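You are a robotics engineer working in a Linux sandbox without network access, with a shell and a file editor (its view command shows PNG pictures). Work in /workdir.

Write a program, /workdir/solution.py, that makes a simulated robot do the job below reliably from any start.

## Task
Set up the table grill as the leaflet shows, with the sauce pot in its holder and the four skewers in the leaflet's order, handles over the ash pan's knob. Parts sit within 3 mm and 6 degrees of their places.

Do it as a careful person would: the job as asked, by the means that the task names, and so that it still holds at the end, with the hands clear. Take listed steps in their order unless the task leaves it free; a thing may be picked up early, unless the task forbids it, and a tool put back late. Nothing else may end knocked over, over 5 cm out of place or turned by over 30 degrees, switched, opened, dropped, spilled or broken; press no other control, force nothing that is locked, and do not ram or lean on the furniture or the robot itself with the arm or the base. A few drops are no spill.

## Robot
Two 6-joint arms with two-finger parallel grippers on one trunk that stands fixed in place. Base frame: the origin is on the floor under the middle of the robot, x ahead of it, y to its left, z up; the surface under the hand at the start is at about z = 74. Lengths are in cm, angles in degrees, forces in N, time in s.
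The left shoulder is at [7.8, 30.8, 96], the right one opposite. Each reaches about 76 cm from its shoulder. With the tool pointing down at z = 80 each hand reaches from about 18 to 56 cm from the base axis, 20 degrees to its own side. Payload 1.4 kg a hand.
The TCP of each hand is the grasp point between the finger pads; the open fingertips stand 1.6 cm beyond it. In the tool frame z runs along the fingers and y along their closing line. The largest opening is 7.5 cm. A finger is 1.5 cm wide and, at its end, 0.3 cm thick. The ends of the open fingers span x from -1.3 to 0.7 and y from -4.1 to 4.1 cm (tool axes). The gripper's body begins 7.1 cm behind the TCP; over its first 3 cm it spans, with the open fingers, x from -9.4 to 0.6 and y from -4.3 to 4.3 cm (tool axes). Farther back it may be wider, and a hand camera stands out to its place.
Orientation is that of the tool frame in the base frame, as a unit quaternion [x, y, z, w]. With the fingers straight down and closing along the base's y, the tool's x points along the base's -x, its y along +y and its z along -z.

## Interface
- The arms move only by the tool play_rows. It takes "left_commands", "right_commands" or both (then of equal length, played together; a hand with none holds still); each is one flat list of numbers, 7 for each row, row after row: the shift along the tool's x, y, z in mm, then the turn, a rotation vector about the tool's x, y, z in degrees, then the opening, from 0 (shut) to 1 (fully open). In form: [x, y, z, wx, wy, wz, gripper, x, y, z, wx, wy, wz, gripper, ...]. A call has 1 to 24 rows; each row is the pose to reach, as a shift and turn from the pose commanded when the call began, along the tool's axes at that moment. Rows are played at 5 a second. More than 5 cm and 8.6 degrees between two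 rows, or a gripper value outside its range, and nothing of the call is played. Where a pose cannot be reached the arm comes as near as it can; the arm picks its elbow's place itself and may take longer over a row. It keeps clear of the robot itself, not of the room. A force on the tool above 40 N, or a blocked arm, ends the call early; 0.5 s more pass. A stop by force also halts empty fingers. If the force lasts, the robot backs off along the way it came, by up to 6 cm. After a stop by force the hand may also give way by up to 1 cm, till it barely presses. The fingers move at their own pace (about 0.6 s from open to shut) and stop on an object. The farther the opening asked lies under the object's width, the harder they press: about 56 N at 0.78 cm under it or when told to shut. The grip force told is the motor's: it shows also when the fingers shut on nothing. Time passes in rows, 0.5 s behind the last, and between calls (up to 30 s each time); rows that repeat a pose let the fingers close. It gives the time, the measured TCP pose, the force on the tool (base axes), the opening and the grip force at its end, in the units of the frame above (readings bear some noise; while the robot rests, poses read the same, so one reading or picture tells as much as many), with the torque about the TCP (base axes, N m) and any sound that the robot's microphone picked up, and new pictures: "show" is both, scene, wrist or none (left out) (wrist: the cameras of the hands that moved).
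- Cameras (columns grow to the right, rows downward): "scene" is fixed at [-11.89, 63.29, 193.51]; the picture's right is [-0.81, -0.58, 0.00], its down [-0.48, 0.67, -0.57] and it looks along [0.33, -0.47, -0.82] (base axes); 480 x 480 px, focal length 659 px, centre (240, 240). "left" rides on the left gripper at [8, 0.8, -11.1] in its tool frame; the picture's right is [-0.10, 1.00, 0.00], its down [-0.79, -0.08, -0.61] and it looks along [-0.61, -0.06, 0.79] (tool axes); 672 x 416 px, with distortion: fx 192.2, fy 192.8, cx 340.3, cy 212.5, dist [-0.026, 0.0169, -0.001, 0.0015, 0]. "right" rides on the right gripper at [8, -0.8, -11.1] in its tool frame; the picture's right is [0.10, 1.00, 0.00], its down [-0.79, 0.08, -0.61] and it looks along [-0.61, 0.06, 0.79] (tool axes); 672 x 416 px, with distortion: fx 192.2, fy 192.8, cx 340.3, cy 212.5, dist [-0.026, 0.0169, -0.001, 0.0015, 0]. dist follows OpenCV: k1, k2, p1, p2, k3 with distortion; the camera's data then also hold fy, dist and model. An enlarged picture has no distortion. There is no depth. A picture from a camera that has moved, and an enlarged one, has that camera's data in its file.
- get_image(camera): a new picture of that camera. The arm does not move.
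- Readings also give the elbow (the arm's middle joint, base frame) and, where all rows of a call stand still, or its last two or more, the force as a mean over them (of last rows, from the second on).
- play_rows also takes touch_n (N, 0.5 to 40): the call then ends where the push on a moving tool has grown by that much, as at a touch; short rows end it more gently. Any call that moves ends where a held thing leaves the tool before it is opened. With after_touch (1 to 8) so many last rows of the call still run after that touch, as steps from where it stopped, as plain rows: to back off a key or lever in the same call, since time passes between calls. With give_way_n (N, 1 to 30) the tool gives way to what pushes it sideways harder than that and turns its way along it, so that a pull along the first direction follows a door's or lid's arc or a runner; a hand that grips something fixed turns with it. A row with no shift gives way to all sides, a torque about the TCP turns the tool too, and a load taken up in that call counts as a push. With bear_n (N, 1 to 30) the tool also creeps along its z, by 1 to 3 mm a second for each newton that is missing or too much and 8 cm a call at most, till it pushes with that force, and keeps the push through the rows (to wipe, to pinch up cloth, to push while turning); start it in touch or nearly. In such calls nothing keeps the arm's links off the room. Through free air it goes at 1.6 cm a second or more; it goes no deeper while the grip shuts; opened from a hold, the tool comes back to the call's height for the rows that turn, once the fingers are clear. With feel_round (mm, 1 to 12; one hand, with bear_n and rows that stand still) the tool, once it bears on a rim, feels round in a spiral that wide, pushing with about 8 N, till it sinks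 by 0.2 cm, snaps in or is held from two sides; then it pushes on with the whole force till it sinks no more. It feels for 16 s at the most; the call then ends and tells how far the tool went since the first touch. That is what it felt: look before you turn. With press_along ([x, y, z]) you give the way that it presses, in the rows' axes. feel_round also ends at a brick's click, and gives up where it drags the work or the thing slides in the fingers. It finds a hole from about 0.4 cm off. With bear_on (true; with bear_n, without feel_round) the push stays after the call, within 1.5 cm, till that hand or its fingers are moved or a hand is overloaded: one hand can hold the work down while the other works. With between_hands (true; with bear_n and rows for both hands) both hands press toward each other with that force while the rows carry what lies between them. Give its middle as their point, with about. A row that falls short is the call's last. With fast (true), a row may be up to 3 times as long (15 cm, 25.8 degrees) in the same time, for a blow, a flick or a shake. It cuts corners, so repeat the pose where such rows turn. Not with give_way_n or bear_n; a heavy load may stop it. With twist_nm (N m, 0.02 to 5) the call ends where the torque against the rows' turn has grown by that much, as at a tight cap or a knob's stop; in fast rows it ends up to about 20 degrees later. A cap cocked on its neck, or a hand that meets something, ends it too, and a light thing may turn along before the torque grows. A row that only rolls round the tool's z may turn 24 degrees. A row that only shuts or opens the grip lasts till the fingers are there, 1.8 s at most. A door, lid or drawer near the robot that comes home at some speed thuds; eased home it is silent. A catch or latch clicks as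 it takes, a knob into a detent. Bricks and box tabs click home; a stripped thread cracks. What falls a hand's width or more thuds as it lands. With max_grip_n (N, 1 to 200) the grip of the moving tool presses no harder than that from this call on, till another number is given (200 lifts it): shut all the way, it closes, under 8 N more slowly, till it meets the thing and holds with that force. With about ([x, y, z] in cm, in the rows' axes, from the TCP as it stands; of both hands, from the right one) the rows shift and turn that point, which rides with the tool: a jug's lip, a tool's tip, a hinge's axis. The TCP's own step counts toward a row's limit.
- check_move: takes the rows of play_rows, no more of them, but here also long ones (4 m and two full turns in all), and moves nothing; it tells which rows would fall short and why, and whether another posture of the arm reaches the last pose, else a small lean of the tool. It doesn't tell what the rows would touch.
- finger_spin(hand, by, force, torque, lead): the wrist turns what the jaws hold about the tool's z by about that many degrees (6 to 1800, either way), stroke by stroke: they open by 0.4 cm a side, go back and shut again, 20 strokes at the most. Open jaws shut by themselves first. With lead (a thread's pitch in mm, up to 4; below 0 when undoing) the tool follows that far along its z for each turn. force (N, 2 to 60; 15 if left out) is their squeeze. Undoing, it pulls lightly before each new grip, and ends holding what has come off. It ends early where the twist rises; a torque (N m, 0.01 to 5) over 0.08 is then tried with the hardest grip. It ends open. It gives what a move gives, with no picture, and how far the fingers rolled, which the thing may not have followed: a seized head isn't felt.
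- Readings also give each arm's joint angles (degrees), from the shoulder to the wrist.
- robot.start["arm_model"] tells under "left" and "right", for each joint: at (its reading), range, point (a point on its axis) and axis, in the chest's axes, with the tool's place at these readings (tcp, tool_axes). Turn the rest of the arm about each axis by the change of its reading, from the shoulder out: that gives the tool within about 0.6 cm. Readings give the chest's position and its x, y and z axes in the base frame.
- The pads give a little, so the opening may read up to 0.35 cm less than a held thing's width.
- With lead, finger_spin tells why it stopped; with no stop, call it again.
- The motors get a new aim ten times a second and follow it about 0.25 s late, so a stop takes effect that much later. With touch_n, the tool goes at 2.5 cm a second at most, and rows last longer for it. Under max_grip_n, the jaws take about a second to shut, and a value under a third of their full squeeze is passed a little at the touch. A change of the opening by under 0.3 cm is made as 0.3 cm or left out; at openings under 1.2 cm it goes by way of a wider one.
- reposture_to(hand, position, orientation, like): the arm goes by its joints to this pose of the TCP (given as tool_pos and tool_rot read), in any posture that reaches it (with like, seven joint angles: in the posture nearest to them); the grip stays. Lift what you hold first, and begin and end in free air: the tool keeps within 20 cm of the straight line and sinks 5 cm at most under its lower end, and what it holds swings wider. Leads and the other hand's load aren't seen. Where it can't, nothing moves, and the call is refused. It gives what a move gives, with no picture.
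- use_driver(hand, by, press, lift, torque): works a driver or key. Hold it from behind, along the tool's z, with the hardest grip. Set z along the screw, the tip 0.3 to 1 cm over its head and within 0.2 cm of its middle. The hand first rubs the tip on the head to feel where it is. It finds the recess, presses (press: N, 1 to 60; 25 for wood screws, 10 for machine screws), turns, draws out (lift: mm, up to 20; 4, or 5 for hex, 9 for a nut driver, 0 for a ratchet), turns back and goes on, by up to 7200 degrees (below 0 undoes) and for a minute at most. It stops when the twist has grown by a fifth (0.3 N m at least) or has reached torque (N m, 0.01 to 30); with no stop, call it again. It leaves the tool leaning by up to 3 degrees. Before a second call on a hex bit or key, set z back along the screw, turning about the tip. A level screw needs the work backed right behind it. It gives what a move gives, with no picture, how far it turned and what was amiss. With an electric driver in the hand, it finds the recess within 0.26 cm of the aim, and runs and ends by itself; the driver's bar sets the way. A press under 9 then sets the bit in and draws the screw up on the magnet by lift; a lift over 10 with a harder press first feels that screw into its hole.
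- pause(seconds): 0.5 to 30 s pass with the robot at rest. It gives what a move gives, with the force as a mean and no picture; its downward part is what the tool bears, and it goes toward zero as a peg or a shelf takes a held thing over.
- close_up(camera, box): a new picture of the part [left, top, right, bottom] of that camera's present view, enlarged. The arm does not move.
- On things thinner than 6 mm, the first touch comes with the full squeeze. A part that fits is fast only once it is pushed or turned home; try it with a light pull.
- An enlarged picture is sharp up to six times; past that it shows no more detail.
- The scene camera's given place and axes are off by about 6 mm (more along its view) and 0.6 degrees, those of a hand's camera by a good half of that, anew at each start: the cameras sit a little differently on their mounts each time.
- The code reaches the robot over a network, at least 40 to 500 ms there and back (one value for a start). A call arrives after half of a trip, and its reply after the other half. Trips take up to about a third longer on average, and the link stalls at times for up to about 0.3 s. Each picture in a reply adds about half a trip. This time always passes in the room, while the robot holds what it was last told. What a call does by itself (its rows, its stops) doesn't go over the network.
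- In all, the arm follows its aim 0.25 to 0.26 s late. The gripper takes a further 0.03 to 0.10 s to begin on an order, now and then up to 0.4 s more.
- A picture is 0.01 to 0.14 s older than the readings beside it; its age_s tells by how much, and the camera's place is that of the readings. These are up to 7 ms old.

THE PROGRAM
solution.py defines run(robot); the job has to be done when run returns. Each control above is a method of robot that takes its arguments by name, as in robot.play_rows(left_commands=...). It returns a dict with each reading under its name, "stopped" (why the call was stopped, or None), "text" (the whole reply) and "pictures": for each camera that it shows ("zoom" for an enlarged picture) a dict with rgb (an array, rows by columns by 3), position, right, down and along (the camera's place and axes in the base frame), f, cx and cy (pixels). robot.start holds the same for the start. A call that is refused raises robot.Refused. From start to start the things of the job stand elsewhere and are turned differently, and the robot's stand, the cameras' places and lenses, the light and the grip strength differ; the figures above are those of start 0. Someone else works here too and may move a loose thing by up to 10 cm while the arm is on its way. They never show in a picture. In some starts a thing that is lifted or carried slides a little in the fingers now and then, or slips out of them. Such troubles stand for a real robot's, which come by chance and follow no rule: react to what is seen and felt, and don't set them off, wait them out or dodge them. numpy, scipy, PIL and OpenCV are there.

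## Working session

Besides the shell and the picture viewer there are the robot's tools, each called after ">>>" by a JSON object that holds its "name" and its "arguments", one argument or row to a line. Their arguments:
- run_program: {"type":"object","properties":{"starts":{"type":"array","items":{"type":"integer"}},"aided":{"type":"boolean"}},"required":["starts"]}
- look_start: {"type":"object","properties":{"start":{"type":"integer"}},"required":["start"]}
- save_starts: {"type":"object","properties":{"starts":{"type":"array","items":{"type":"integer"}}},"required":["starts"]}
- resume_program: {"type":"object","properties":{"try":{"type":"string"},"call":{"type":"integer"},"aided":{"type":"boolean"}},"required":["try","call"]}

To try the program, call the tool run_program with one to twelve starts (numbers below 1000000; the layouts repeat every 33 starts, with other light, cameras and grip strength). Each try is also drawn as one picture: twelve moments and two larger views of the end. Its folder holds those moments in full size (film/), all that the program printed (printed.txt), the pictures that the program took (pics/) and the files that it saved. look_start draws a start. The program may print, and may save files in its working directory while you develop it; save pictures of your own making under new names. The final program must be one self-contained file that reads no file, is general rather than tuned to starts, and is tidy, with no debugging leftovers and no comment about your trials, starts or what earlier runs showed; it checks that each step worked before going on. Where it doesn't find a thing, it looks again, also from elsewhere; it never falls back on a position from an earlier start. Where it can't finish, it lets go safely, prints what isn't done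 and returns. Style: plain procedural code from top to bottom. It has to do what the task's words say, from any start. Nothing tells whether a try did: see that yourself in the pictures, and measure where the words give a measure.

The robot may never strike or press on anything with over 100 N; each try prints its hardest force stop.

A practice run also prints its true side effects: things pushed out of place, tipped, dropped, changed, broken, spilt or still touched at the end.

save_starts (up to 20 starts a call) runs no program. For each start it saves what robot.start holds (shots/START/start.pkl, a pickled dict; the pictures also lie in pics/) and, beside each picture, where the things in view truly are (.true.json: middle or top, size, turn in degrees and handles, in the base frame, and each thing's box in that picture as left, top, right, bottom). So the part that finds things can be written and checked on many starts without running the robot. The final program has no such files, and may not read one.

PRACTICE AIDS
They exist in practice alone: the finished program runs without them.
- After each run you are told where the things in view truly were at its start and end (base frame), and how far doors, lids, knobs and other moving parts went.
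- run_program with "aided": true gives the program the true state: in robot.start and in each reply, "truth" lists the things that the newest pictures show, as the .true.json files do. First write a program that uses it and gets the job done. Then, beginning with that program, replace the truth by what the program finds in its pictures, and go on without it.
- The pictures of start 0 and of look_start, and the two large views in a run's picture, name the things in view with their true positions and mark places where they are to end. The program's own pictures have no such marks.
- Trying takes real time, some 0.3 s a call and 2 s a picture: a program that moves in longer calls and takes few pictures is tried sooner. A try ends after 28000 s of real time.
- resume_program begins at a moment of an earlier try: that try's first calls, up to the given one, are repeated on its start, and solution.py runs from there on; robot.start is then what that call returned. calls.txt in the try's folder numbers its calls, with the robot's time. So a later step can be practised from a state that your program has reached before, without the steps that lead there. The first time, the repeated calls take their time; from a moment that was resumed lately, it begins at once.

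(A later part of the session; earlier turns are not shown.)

View /workdir/view/a.png

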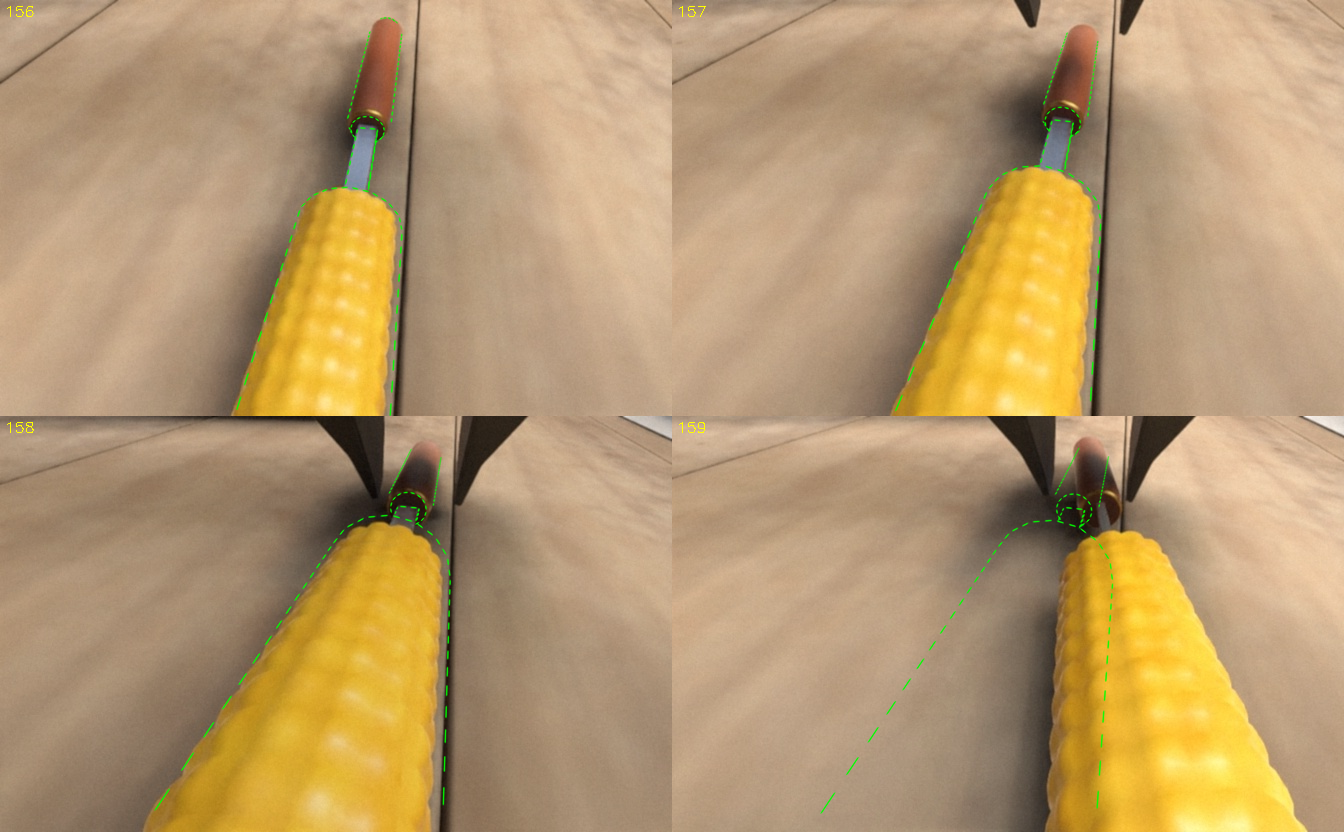

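```bash
cd /workdir; ls; ls dev src; wc -l src/*; ls -d */ | head -50
```

```text
dev
pics
runs
shots
solution.py
src
start0
view
dev:
__pycache__
base.py
build.py
cal.pkl
cal.py
cal2.py
cal3.pkl
cal3.py
col.py
cons.py
det.py
dims.py
dims2.py
e1.py
e2.py
e3.py
ed.py
errs.py
exp_pull.py
exp_rail.py
fin.py
fing.py
hy.py
k0.py
kin.py
lay.py
lay2.py
lays.pkl
lib.py
mklay.py
mkres.py
mont.py
mot0.py
mot1.py
plan.py
resume.pkl
sheet.py
show.py
show2.py
show3.py
sim.py
src_bak1
src_bak2
src_bak3
t.py
top.py
tr.sh
trace.py
v1.py
v2.py
v3.py
v4.py
v5.py
v6.py
x_body.py
x_dith.py
x_hyst.py
x_survey.py

src:
a_geo.py
b_shape.py
c_things.py
d_fit.py
e_arm.py
f_see.py
g_plan.py
h_move.py
i_look.py
j_work.py
z_run.py
    75 src/a_geo.py
    80 src/b_shape.py
   117 src/c_things.py
   214 src/d_fit.py
    92 src/e_arm.py
   307 src/f_see.py
   332 src/g_plan.py
   140 src/h_move.py
   264 src/i_look.py
   278 src/j_work.py
   175 src/z_run.py
  2074 total
dev/
pics/
runs/
shots/
src/
start0/
view/
```

```bash
cd /workdir; cat src/a_geo.py src/b_shape.py src/c_things.py src/d_fit.py
```

```text
import itertools
from types import SimpleNamespace

import cv2
import numpy as np
from scipy.sparse import csr_matrix
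from scipy.sparse.csgraph import dijkstra
from scipy.spatial.transform import Rotation

TABLE = 74.0
SIDE = {"left": 1.0, "right": -1.0}
OTHER = {"left": "right", "right": "left"}
UP = np.array([0.0, 0.0, 1.0])


# ---------------------------------------------------------------- poses (4 x 4 matrices; cm, degrees)

def pose(R=None, p=(0, 0, 0)):
    T = np.eye(4)
    if R is not None:
        T[:3, :3] = R
    T[:3, 3] = p
    return T


def shift(x, y, z):
    return pose(p=(x, y, z))


def spin(axis, degrees):
    c, s = np.cos(np.radians(degrees)), np.sin(np.radians(degrees))
    i, j = (axis + 1) % 3, (axis + 2) % 3
    T = np.eye(4)
    T[i, i], T[i, j], T[j, i], T[j, j] = c, -s, s, c
    return T


def flat(x, y, yaw, z=TABLE):
    return shift(x, y, z) @ spin(2, yaw)


def inv(T):
    return pose(T[:3, :3].T, -T[:3, :3].T @ T[:3, 3])


def carry(T, points):
    return np.asarray(points, float) @ T[:3, :3].T + T[:3, 3]


def to_six(T):
    return np.r_[T[:3, 3], Rotation.from_matrix(T[:3, :3]).as_rotvec(degrees=True)]


def from_six(v):
    return pose(Rotation.from_rotvec(np.array(v[3:], float), degrees=True).as_matrix(), v[:3])


def gap(A, B):
    """Distance and angle between two poses."""
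    v = to_six(inv(A) @ B)
    return np.linalg.norm(v[:3]), np.linalg.norm(v[3:])


def yaw_of(T):
    return np.degrees(np.arctan2(T[1, 0], T[0, 0]))


def unit(v):
    return v / np.maximum(np.linalg.norm(v, axis=-1, keepdims=True), 1e-9)


def blend(A, B, t):
    return A @ from_six(to_six(inv(A) @ B) * t)


# ---------------------------------------------------------------- shapes, made of convex prisms

def prism(outline, a, b, axis=2, scale=1.0):
    """A convex outline drawn out from a to b along an axis; its far end may be scaled."""
    outline = np.array(outline, float)
    far = outline.mean(0) + (outline - outline.mean(0)) * scale
    return np.array([np.insert(outline, axis, a, 1), np.insert(far, axis, b, 1)])


def box(x0, x1, y0, y1, z0, z1):
    return prism([(x0, y0), (x1, y0), (x1, y1), (x0, y1)], z0, z1)


def rod(u, v, radius, a, b, axis=2, scale=1.0, sides=20):
    t = np.arange(sides) * 2 * np.pi / sides
    return prism(np.c_[u + radius * np.cos(t), v + radius * np.sin(t)], a, b, axis, scale)


def wall(p, q, thick, z0, z1):
    """An upright wall on the left of the line from p to q."""
    p, q = np.array(p, float), np.array(q, float)
    n = unit(np.array([p[1] - q[1], q[0] - p[0]])) * thick
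    return prism([p, q, q + n, p + n], z0, z1)


def faces_of(solid):
    low, high = solid
    normals = np.cross(np.roll(low, -1, 0) - low, high - low)
    caps = [np.cross(end[1] - end[0], end[2] - end[0]) for end in solid]
    normals, anchors = unit(np.vstack([normals, caps])), np.vstack([low, low[0], high[0]])
    normals *= np.sign(np.sum(normals * (anchors - solid.mean((0, 1))), 1))[:, None]
    return np.c_[normals, -np.sum(normals * anchors, 1)]


def depth_outside(shape, points):
    """How far points lie outside a shape (never more than the true distance; below 0 inside)."""
    side = points @ shape["planes"][:, :3].T + shape["planes"][:, 3]
    return np.maximum.reduceat(side, shape["starts"], 1).min(1)


def hull(solids):
    planes = [faces_of(s) for s in solids]
    corners = np.vstack([s.reshape(-1, 3) for s in solids])
    middle = (corners.min(0) + corners.max(0)) / 2
    return {"planes": np.vstack(planes), "starts": np.cumsum([0] + [len(p) for p in planes[:-1]]), "corners": corners,
            "middle": middle, "radius": np.linalg.norm(corners - middle, axis=1).max()}


def make_shape(parts, rings=(), step=0.35):
    """parts: (colour, solid) pairs; rings: solids of which only the top outline shows, like the mouth of a hole."""
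    shape = hull([solid for _, solid in parts])
    rows = []
    for colour, solid in list(parts) + [("", r) for r in rings]:
        normals, n = faces_of(solid)[:, :3], solid.shape[1]
        for i in range(n):
            j = (i + 1) % n
            edges = [(solid[1, i], solid[1, j], normals[i], normals[n + 1])]
            if colour:
                edges += [(solid[0, i], solid[0, j], normals[i], normals[n]),
                          (solid[0, j], solid[1, j], normals[i], normals[j])]
            for a, b, n1, n2 in edges:
                length = np.linalg.norm(b - a)
                count = int(np.ceil(length / step - 1e-6))
                for t in (np.arange(count) + 0.5) / count:
                    rows.append(np.r_[a + (b - a) * t, unit(b - a), n1 if colour else n2, n2, length / count,
                                      not colour or n1 @ n2 < 0.8])
    rows = np.array(rows)
    p, n1, n2 = rows[:, :3], rows[:, 6:9], rows[:, 9:12]
    along1, along2 = unit(n2 - n1 * np.sum(n1 * n2, 1)[:, None]), unit(n1 - n2 * np.sum(n1 * n2, 1)[:, None])
    buried = depth_outside(shape, p + 0.03 * unit(n1 + n2)) < 0
    covered1 = depth_outside(shape, p + 0.03 * (n1 - along1)) < 0
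    covered2 = depth_outside(shape, p + 0.03 * (n2 - along2)) < 0
    rows[covered1, 6:9], rows[covered2, 9:12] = n2[covered1], n1[covered2]
    rows = rows[np.where(buried, covered1 != covered2, ~(covered1 | covered2))]
    shape.update(points=rows[:, :3], runs=rows[:, 3:6], n1=rows[:, 6:9], n2=rows[:, 9:12], lengths=rows[:, 12],
                 sharp=rows[:, 13] > 0, parts=parts, bulk=[solid for _, solid in parts],
                 outline=rows[:, 12] @ np.maximum(rows[:, 13], 0.15) / 2)
    return shape


# ---------------------------------------------------------------- the things of the job, each in its own frame

def grill_shape():
    """Origin on the table under the box; x toward the pot's holder, the slot for the ash pan on the -y side."""
    parts = [("red", box(-11, 11, -6.5, 6.5, 1.12, 1.4)), ("red", box(-11, 11, 6.13, 6.5, 1.4, 9.2)),
             ("red", box(-7.75, 7.75, -6.5, -6.13, 3.88, 9.2)),
             ("black", rod(16, 0, 2.8, 4.6, 5.72, sides=28)), ("black", box(11, 13.4, -0.97, 0.97, 4.1, 4.8))]
    rings = [rod(16, 0, 2.52, 4.6, 5.72, sides=28)]
    for s in (-1, 1):
        parts += [("red", box(s * 10.63, s * 11, -6.13, 6.13, 1.4, 9.2)), ("red", box(s * 7.75, s * 11, -6.5, -6.13, 1.4, 9.2)),
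                  ("black", box(s * 7.75, s * 10.63, -6.13, 6.13, 1.4, 4.58))]
        parts += [("black", rod(s * 11.8, y, 0.9, 6.66, 9.2, sides=16)) for y in (-5, 5)]
        rings += [rod(s * 11.8, y, 0.63, 6.66, 9.2, sides=12) for y in (-5, 5)]
    return make_shape(parts, rings)


def pan_shape():
    """Origin at the foot of the front plate's back; the tray runs along +y, the knob along -y."""
    rim = [(-7.55, 0), (7.55, 0), (7.55, 11.1), (6.65, 12), (-6.65, 12), (-7.55, 11.1)]
    parts = [("steel", box(-8.4, 8.4, -0.3, 0, 0, 2.8)), ("steel", prism(rim, 0, 0.35)),
             ("brown", box(-1.28, 1.28, -3.28, -0.3, 0.6, 2.4))]
    return make_shape(parts + [("steel", wall(rim[i - 1], rim[i], 0.26, 0.35, 1.78)) for i in range(6)])


def grate_shape():
    parts = [("black", box(-9.65, 9.65, -0.37, 0.37, 0, 0.42)), ("black", box(-1.95, 1.95, -0.35, 0.35, 0.42, 3.18))]
    for s in (-1, 1):
        parts += [("black", box(-10.2, 10.2, s * 5.05, s * 5.8, 0, 0.42)), ("black", box(s * 9.65, s * 10.2, -5.05, 5.05, 0, 0.42))]
    parts += [("black", box(x - 0.28, x + 0.28, -5.05, 5.05, 0, 0.42)) for x in 1.805 * np.arange(-4.5, 5)]
    return make_shape(parts, step=0.6)


def notched_plate(half, foot, top, y):
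    """The solids of an upright plate with four notches for skewers."""
    floor = top - 1.42
    solids = [prism([(-half, foot), (half, foot), (half, floor), (-half, floor)], y - 0.15, y + 0.15, 1)]
    for k in range(5):
        a, b = (k - 2.5) * 4.8, (k - 1.5) * 4.8
        outline = [(a + 0.5, floor), (a + 0.5, top - 0.77), (a + 1.09, top)] if k else [(-half, floor), (-half, top)]
        outline += [(b - 1.09, top), (b - 0.5, top - 0.77), (b - 0.5, floor)] if k < 4 else [(half, top), (half, floor)]
        solids.append(prism(outline, y - 0.15, y + 0.15, 1))
    return [("mirror", solid) for solid in solids]


def rail_shape():
    """Origin midway between the lower ends of its two pins."""
    return make_shape(notched_plate(11.8, 2.82, 5.98, 0) + [("mirror", solid) for x in (-11.8, 11.8) for solid in
                      (rod(x, 0, 0.38, 0.4, 6, sides=12), rod(x, 0, 0.38, 0.4, 0, scale=0.5, sides=12))])


def stand_shape():
    holes = [rod(x, y, 0.52, 0, 2, sides=12) for x in (-11.8, 11.8) for y in (-2.2, 2.2)]
    return make_shape([("brown", box(-13.5, 13.5, -3.4, 3.4, 0, 2))], holes)


def rest_shape():
    return make_shape([("brown", box(-11.38, 11.38, -6, 6, 0, 1.25))]
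                      + notched_plate(11.38, 1.25, 4.57, -5) + notched_plate(11.38, 1.25, 4.57, 5))


def pot_shape():
    return make_shape([("blue", rod(0, 0, 2.1, 0, 4.35, scale=2.47 / 2.1, sides=32))])


def skewer_shape(food):
    """Origin in the middle of the food; the blade lies flat and points along +y."""
    parts = [("handle", rod(0, 0, 0.8, -14.13, -7.9, 1, sides=16)), ("mirror", box(-0.35, 0.35, -7.5, 7.6, -0.07, 0.07))]
    parts += [("handle", rod(0, 0, 0.8, a, b, 1, 0.75, sides=16)) for a, b in ((-14.13, -14.53), (-7.9, -7.5))]
    if food == "maize":
        parts.append(("yellow", rod(0, 0, 1.45, -3.92, 3.92, 1, sides=16)))
    if food == "cheese":
        parts.append(("cream", box(-1.3, 1.3, -3.88, 3.88, -0.9, 0.9)))
    if food == "pepper":
        parts += [("green", box(-1.15, 1.15, y - 0.72, y + 0.72, -1.15, 1.15)) for y in 2.06 * np.arange(-1.5, 2)]
    if food == "sausage":
        for y in (-1.95, 1.95):
            parts += [("red", rod(0, 0, 1.37, y - 1.05, y + 1.05, 1, sides=16))]
            parts += [("red", rod(0, 0, 1.37, y + s * 1.05, y + s * 1.94, 1, 0.63, sides=16)) for s in (-1, 1)]
    return make_shape(parts)


BOARD = shift(0, -9.65, 0) @ spin(0, -28)


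def leaflet_shape():
    """Origin under the middle of its easel; the board faces -y, and BOARD is the frame of its printed face."""
    shape = make_shape([("paper", carry(BOARD, box(-21, 21, 0, 0.3, 0, 29.7)))], step=0.8)
    shape["bulk"] = [box(-21, 21, 2.33 * k - 9.65, 9.65, 0, 4.4 * k + 4.4) for k in range(6)]
    return shape


FOODS = ("sausage", "maize", "pepper", "cheese")
SLOTS = (-7.2, -2.4, 2.4, 7.2)
RAILS = ("first rail", "second rail")
SHAPES = {"grill": grill_shape(), "ash pan": pan_shape(), "grate": grate_shape(), "rail stand": stand_shape(),
          "skewer rest": rest_shape(), "pot": pot_shape(), "leaflet": leaflet_shape(), **{name: rail_shape() for name in RAILS},
          **{food: skewer_shape(food) for food in FOODS}}


def finger_solids(opening, grow=0.0):
    """The two fingers in the tool's frame; each cut gives z, the front's x, the back's x and the thickness."""
    cuts = [(1.55 + grow, 0.52, -0.65, 0.25), (0.6, 0.52, -1.56, 0.45), (-1, 0.62, -2.65, 0.6), (-2.5, 0.79, -3.57, 0.98),
            (-4, 0.94, -4.59, 1.45), (-5.5, 1.1, -7.1, 1.9), (-6.9, 1.1, -10, 2.7)]
    inner, solids = opening / 2 - grow, []
    for s in (-1, 1):
        rings = [[(front + grow, s * inner, z), (back - grow, s * inner, z), (back - grow, s * (inner + 0.2 + 2 * grow), z),
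                  (front + grow, s * (inner + thick + 2 * grow), z)] for z, front, back, thick in cuts]
        solids += [np.array(rings[i:i + 2]) for i in range(len(cuts) - 1)]
    return solids


def hand_solids(opening, grow=0.0):
    return finger_solids(opening, grow) + [box(-9.6, 1.0, -4.5, 4.5, -9.3, -6.9), rod(-4.4, 0, 3.2, -27, -9.3, sides=8)]


CAMERA_SOLIDS = [box(7.7, 9.9, -2, 2, -13.2, -11), box(-1.5, 7.7, -1.2, 1.2, -13.2, -11.6)]
FINGERTIPS = make_shape([("black", solid) for k, solid in enumerate(finger_solids(7.5)) if k % 6 < 4], step=0.2)
# ---------------------------------------------------------------- fitting shapes to the edges in pictures

def given_pose(shot):
    u, _, v = np.linalg.svd(np.c_[shot["right"], shot["down"], shot["along"]])
    return pose(u @ v, shot["position"])


def prepare(shot, mount):
    """A picture without distortion, with its lens, its camera's pose on the tool and a pyramid for edge search."""
    rgb, f, cx, cy = shot["rgb"], shot["f"], shot["cx"] - 0.5, shot["cy"] - 0.5
    if "dist" in shot:
        lens, f = np.array([[f, 0, cx], [0, shot["fy"], cy], [0, 0, 1]]), 1.1 * f
        ideal = np.array([[f, 0, cx], [0, f, cy], [0, 0, 1]])
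        grid = cv2.initUndistortRectifyMap(lens, np.array(shot["dist"]), None, ideal, rgb.shape[1::-1], cv2.CV_32FC1)
        rgb = cv2.remap(rgb, *grid, cv2.INTER_LINEAR, borderMode=cv2.BORDER_REPLICATE)
    tone = rgb.astype(np.float32)
    return {"rgb": rgb, "f": f, "centre": np.array([cx, cy]), "mount": mount, "size": np.array(rgb.shape[1::-1]),
            "tones": [cv2.GaussianBlur(tone, (0, 0), s) for s in (0.8, 1.6, 3.2)]}


def project(picture, seen):
    """Pixels of points given in the camera's axes."""
    return picture["f"] * seen[..., :2] / np.maximum(seen[..., 2:], 0.5) + picture["centre"]


def in_frame(picture, seen, border=3):
    pixels = project(picture, seen)
    return (seen[..., 2] > 1.5) & np.all((pixels > border) & (pixels < picture["size"] - 1 - border), -1)


def sample(image, pixels):
    grid = pixels.reshape(-1, pixels.shape[-2], 2).astype(np.float32)
    parts = [cv2.remap(image, grid[i:i + 30000], None, cv2.INTER_LINEAR, borderMode=cv2.BORDER_REPLICATE)
             for i in range(0, len(grid), 30000)]
    return np.concatenate(parts).reshape(pixels.shape[:-1] + image.shape[2:])


def hidden(eye, points, blockers, slack=0.08):
    """Which points are hidden from the eye by one of the (shape, pose) pairs."""
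    result = np.zeros(len(points), bool)
    rays = points - eye
    lengths = np.linalg.norm(rays, axis=1)
    for shape, T in blockers:
        middle = carry(T, shape["middle"]) - eye
        reach = np.clip(rays @ middle / lengths ** 2, 0, 1)
        near = np.flatnonzero(~result & (np.linalg.norm(rays * reach[:, None] - middle, axis=1) < shape["radius"]))
        if len(near):
            planes = shape["planes"].astype(np.float32)
            start = planes[:, :3] @ carry(inv(T), eye).astype(np.float32) + planes[:, 3] + 0.01
            rate = (rays[near] @ T[:3, :3]).astype(np.float32) @ planes[:, :3].T
            rate[np.abs(rate) < 1e-6] = 1e-6
            t = -start / rate
            enter = np.maximum.reduceat(np.where(rate < 0, t, 0), shape["starts"], 1)
            leave = np.minimum.reduceat(np.where(rate > 0, t, 1), shape["starts"], 1)
            result[near] = np.any(enter < np.minimum(leave, 1 - slack / lengths[near, None]), 1)
    return result


def edges_in_view(picture, camera, shape, T, blockers):
    """Indices of the shape's edge points that the picture should show."""
    eye = carry(inv(T), camera[:3, 3])
    rays = unit(eye - shape["points"])
    a, b = np.sum(rays * shape["n1"], 1), np.sum(rays * shape["n2"], 1)
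    shown = (a * b < 0) | (shape["sharp"] & (a > 0) & (b > 0))
    shown &= np.abs(np.sum(rays * shape["runs"], 1)) < 0.985
    index = np.flatnonzero(shown & in_frame(picture, carry(inv(camera) @ T, shape["points"])))
    return index[~hidden(camera[:3, 3], carry(T, shape["points"][index]), [(shape, T)] + list(blockers))]


def edge_lines(picture, V, shape, index):
    """Pixel, direction and length in the picture of each edge point; V is the shape's pose in the camera."""
    seen = carry(V, shape["points"][index])
    pixels = project(picture, seen)
    runs = (project(picture, seen + 0.01 * shape["runs"][index] @ V[:3, :3].T) - pixels) * 100
    return seen, pixels, unit(runs), np.linalg.norm(runs, axis=1) * shape["lengths"][index]


def edge_strength(image, pixels, runs, offsets, stride):
    """The step in colour across each pixel's run at these offsets, and the brightness there."""
    across = runs[:, ::-1] * [1, -1]
    steps = np.r_[offsets[0] - stride, offsets, offsets[-1] + stride]
    line = pixels[:, None] + across[:, None] * steps[:, None]
    a, b, c = (sample(image, line + runs[:, None] * k * stride) for k in (-1.5, 0, 1.5))
    mean = (a + b + c) / 3
    strength = np.linalg.norm(mean[:, 2:] - mean[:, :-2], axis=2)
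    strength = np.maximum(strength - 0.7 * np.linalg.norm(c - a, axis=2)[:, 1:-1], 0)
    return strength, mean[:, 1:-1].mean(2) + 25


def find_edges(picture, pixels, runs, spread):
    """For each pixel the offset across its run to the likeliest edge, and how much that edge counts."""
    level = 0 if spread < 3.5 else 1 if spread < 9 else 2
    stride = 2.0 ** level
    offsets = np.arange(-np.ceil(2.5 * spread / stride) - 1, np.ceil(2.5 * spread / stride) + 2) * stride
    g, light = edge_strength(picture["tones"][level], pixels, runs, offsets, stride)
    before, here, after = g[:, :-2], g[:, 1:-1], g[:, 2:]
    exact = offsets[1:-1] + stride * np.clip(0.5 * (after - before) / np.maximum(2 * here - before - after, 1e-6), -1, 1)
    worth = (here >= before) * (here > after) * here ** 2 / (here ** 2 + (0.1 * light[:, 1:-1]) ** 2)
    worth *= np.exp(-0.5 * (exact / spread) ** 2)
    best = worth.argmax(1)
    rows = np.arange(len(best))
    return exact[rows, best], worth[rows, best]


def fit(poses, ties, sightings, spreads):
    """Move the named poses so that the shapes' edges meet the pictures' edges.

    ties: (a, b, pose of b in a, its six uncertainties); a is None for the base frame.
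    sightings: (picture, name of the tool that took it, name of a thing, its shape, (shape, name) pairs that may hide it).
    spreads: how far to search in each round, in cm at the thing.
    Returns the poses, and for each thing the share of its edges that are matched and their length in pixels.
    """
    poses, names = dict(poses), list(poses)
    slot = {name: slice(6 * i, 6 * i + 6) for i, name in enumerate(names)}
    shown = {}
    for turn, spread in enumerate(spreads):
        H, g = np.eye(6 * len(names)) * 1e-6, np.zeros(6 * len(names))
        matched = {}
        for a, b, T, sigma in ties:
            now = poses[b] if a is None else inv(poses[a]) @ poses[b]
            J = np.zeros((6, len(g)))
            J[:, slot[b]] = np.eye(6)
            if a is not None:
                back = inv(now)
                J[:3, slot[a]] = -np.c_[back[:3, :3], np.radians(np.cross(back[:3, 3], back[:3, :3].T).T)]
                J[3:, slot[a]] = -np.c_[np.zeros((3, 3)), back[:3, :3]]
            J /= np.array(sigma)[:, None]
            H += J.T @ J
            g += J.T @ (to_six(inv(now) @ T) / sigma)
        for k, (picture, eye, name, shape, cover) in enumerate(sightings):
            camera = poses[eye] @ picture["mount"]
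            if turn % 4 == 0:
                shown[k] = edges_in_view(picture, camera, shape, poses[name], [(s, poses[n]) for s, n in cover])
            if len(shown[k]) < 5:
                continue
            V = inv(camera) @ poses[name]
            seen, pixels, runs, lengths = edge_lines(picture, V, shape, shown[k])
            scale = picture["f"] / np.maximum(seen[:, 2], 2.0)
            reach = float(np.clip(spread * np.median(scale), 1.0, 24.0))
            offset, worth = find_edges(picture, pixels, runs, reach)
            across = runs[:, ::-1] * [1, -1]
            pull = np.c_[across, -np.sum(across * seen[:, :2], 1) / np.maximum(seen[:, 2], 2.0)] * scale[:, None]
            own, back = pull @ V[:3, :3], -pull @ picture["mount"][:3, :3].T
            J = np.c_[own, np.radians(np.cross(shape["points"][shown[k]], own)),
                      back, np.radians(np.cross(carry(picture["mount"], seen), back))]
            weight = worth * lengths / scale / 4 / ((0.3 + 0.25 * reach) ** 2 + (0.06 * scale) ** 2)
            both = np.r_[slot[name], slot[eye]]
            H[np.ix_(both, both)] += J.T @ (J * weight[:, None])
            g[both] += J.T @ (weight * offset)
            matched[name] = matched.get(name, 0) + np.array([worth @ lengths, lengths.sum()])
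        step = np.linalg.solve(H, g)
        for name in names:
            poses[name] = poses[name] @ from_six(step[slot[name]])
    return poses, {name: (m[0] / m[1], m[1]) for name, m in matched.items()}


def edge_maps(picture, level):
    """For eight directions of an edge, how much of such an edge lies at or near each pixel."""
    if ("maps", level) not in picture:
        tone, stride = picture["tones"][level], 2 ** level
        gx, gy = (cv2.Sobel(tone, cv2.CV_32F, a, b)[::stride, ::stride] * stride / 4 for a, b in ((1, 0), (0, 1)))
        light = tone[::stride, ::stride].mean(2) + 25
        maps = []
        for angle in np.arange(8) * np.pi / 8:
            c, s = np.float32(np.cos(angle)), np.float32(np.sin(angle))
            g = np.maximum(np.linalg.norm(gy * c - gx * s, axis=2) - np.linalg.norm(gx * c + gy * s, axis=2), 0) / light
            g = g ** 2 / (g ** 2 + 0.15 ** 2)
            maps.append(g - 0.5 * cv2.GaussianBlur(g, (0, 0), 4))
        picture["maps", level] = np.pad(maps, ((0, 0), (1, 1), (1, 1)))
    return picture["maps", level]


def edge_scores(picture, level, seen, runs):
    """The edge maps' values under points in the camera's axes, which run in the given directions."""
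    maps = edge_maps(picture, level)
    pixels = project(picture, seen)
    along = runs[..., :2] * seen[..., 2:] - seen[..., :2] * runs[..., 2:]
    bins = np.rint(np.arctan2(along[..., 1], along[..., 0]) * 8 / np.pi).astype(int) % 8
    cells = np.clip(np.rint(pixels / 2 ** level + 1), 0, np.array(maps.shape[:0:-1]) - 1).astype(int)
    return maps[bins, cells[..., 1], cells[..., 0]]


# Mean and spread of brightness, red over green and green over blue (logarithms), against the table's wood.
COLOURS = {"red": (-0.9, 0.65, -0.05, 0.55, 0.22, 0.12), "steel": (0.0, -0.19, -0.21, 0.45, 0.07, 0.08),
           "brown": (-0.85, 0.14, -0.08, 0.4, 0.07, 0.07), "black": (-1.0, -0.06, -0.13, 0.35, 0.07, 0.08),
           "blue": (-1.0, -0.5, -0.6, 0.4, 0.25, 0.17), "handle": (-0.38, 0.32, 0.06, 0.3, 0.08, 0.08),
           "yellow": (-0.05, 0.05, 0.7, 0.4, 0.12, 0.28), "cream": (0.25, -0.13, -0.12, 0.3, 0.07, 0.08),
           "green": (-0.8, -0.48, 0.38, 0.55, 0.18, 0.22), "paper": (0.05, -0.09, -0.16, 0.3, 0.06, 0.06),
           "wood": (-0.15, 0.0, 0.0, 0.35, 0.045, 0.055)}


def tints(rgb):
    return np.log(rgb + 8) @ np.array([[1 / 3, 1, 0], [1 / 3, -1, 1], [1 / 3, 0, -1]], np.float32)


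def likeness(tint, colour):
    model = np.array(COLOURS[colour], np.float32)
    return np.exp(-0.5 * np.sum(((tint - model[:3]) / model[3:]) ** 2, -1))


def colour_maps(picture, wood):
    """For each colour, how surely each pixel has it, at half the picture's size and with a blank border."""
    if "colours" not in picture:
        tint = tints(picture["tones"][0][::2, ::2]) - wood
        like = np.array([likeness(tint, colour) for colour in COLOURS])
        sure = like / (like + like[-1] + 0.03)
        sure[-1] = like[-1] / (like[-1] + 0.1)
        picture["colours"] = np.pad(sure, ((0, 0), (1, 1), (1, 1)))
    return picture["colours"]


def colour_scores(picture, maps, seen, colours):
    cells = np.clip(project(picture, seen) / 2 + 1.5, 0, np.array(maps.shape[:0:-1]) - 1).astype(int)
    return maps[colours, cells[..., 1], cells[..., 0]]
```

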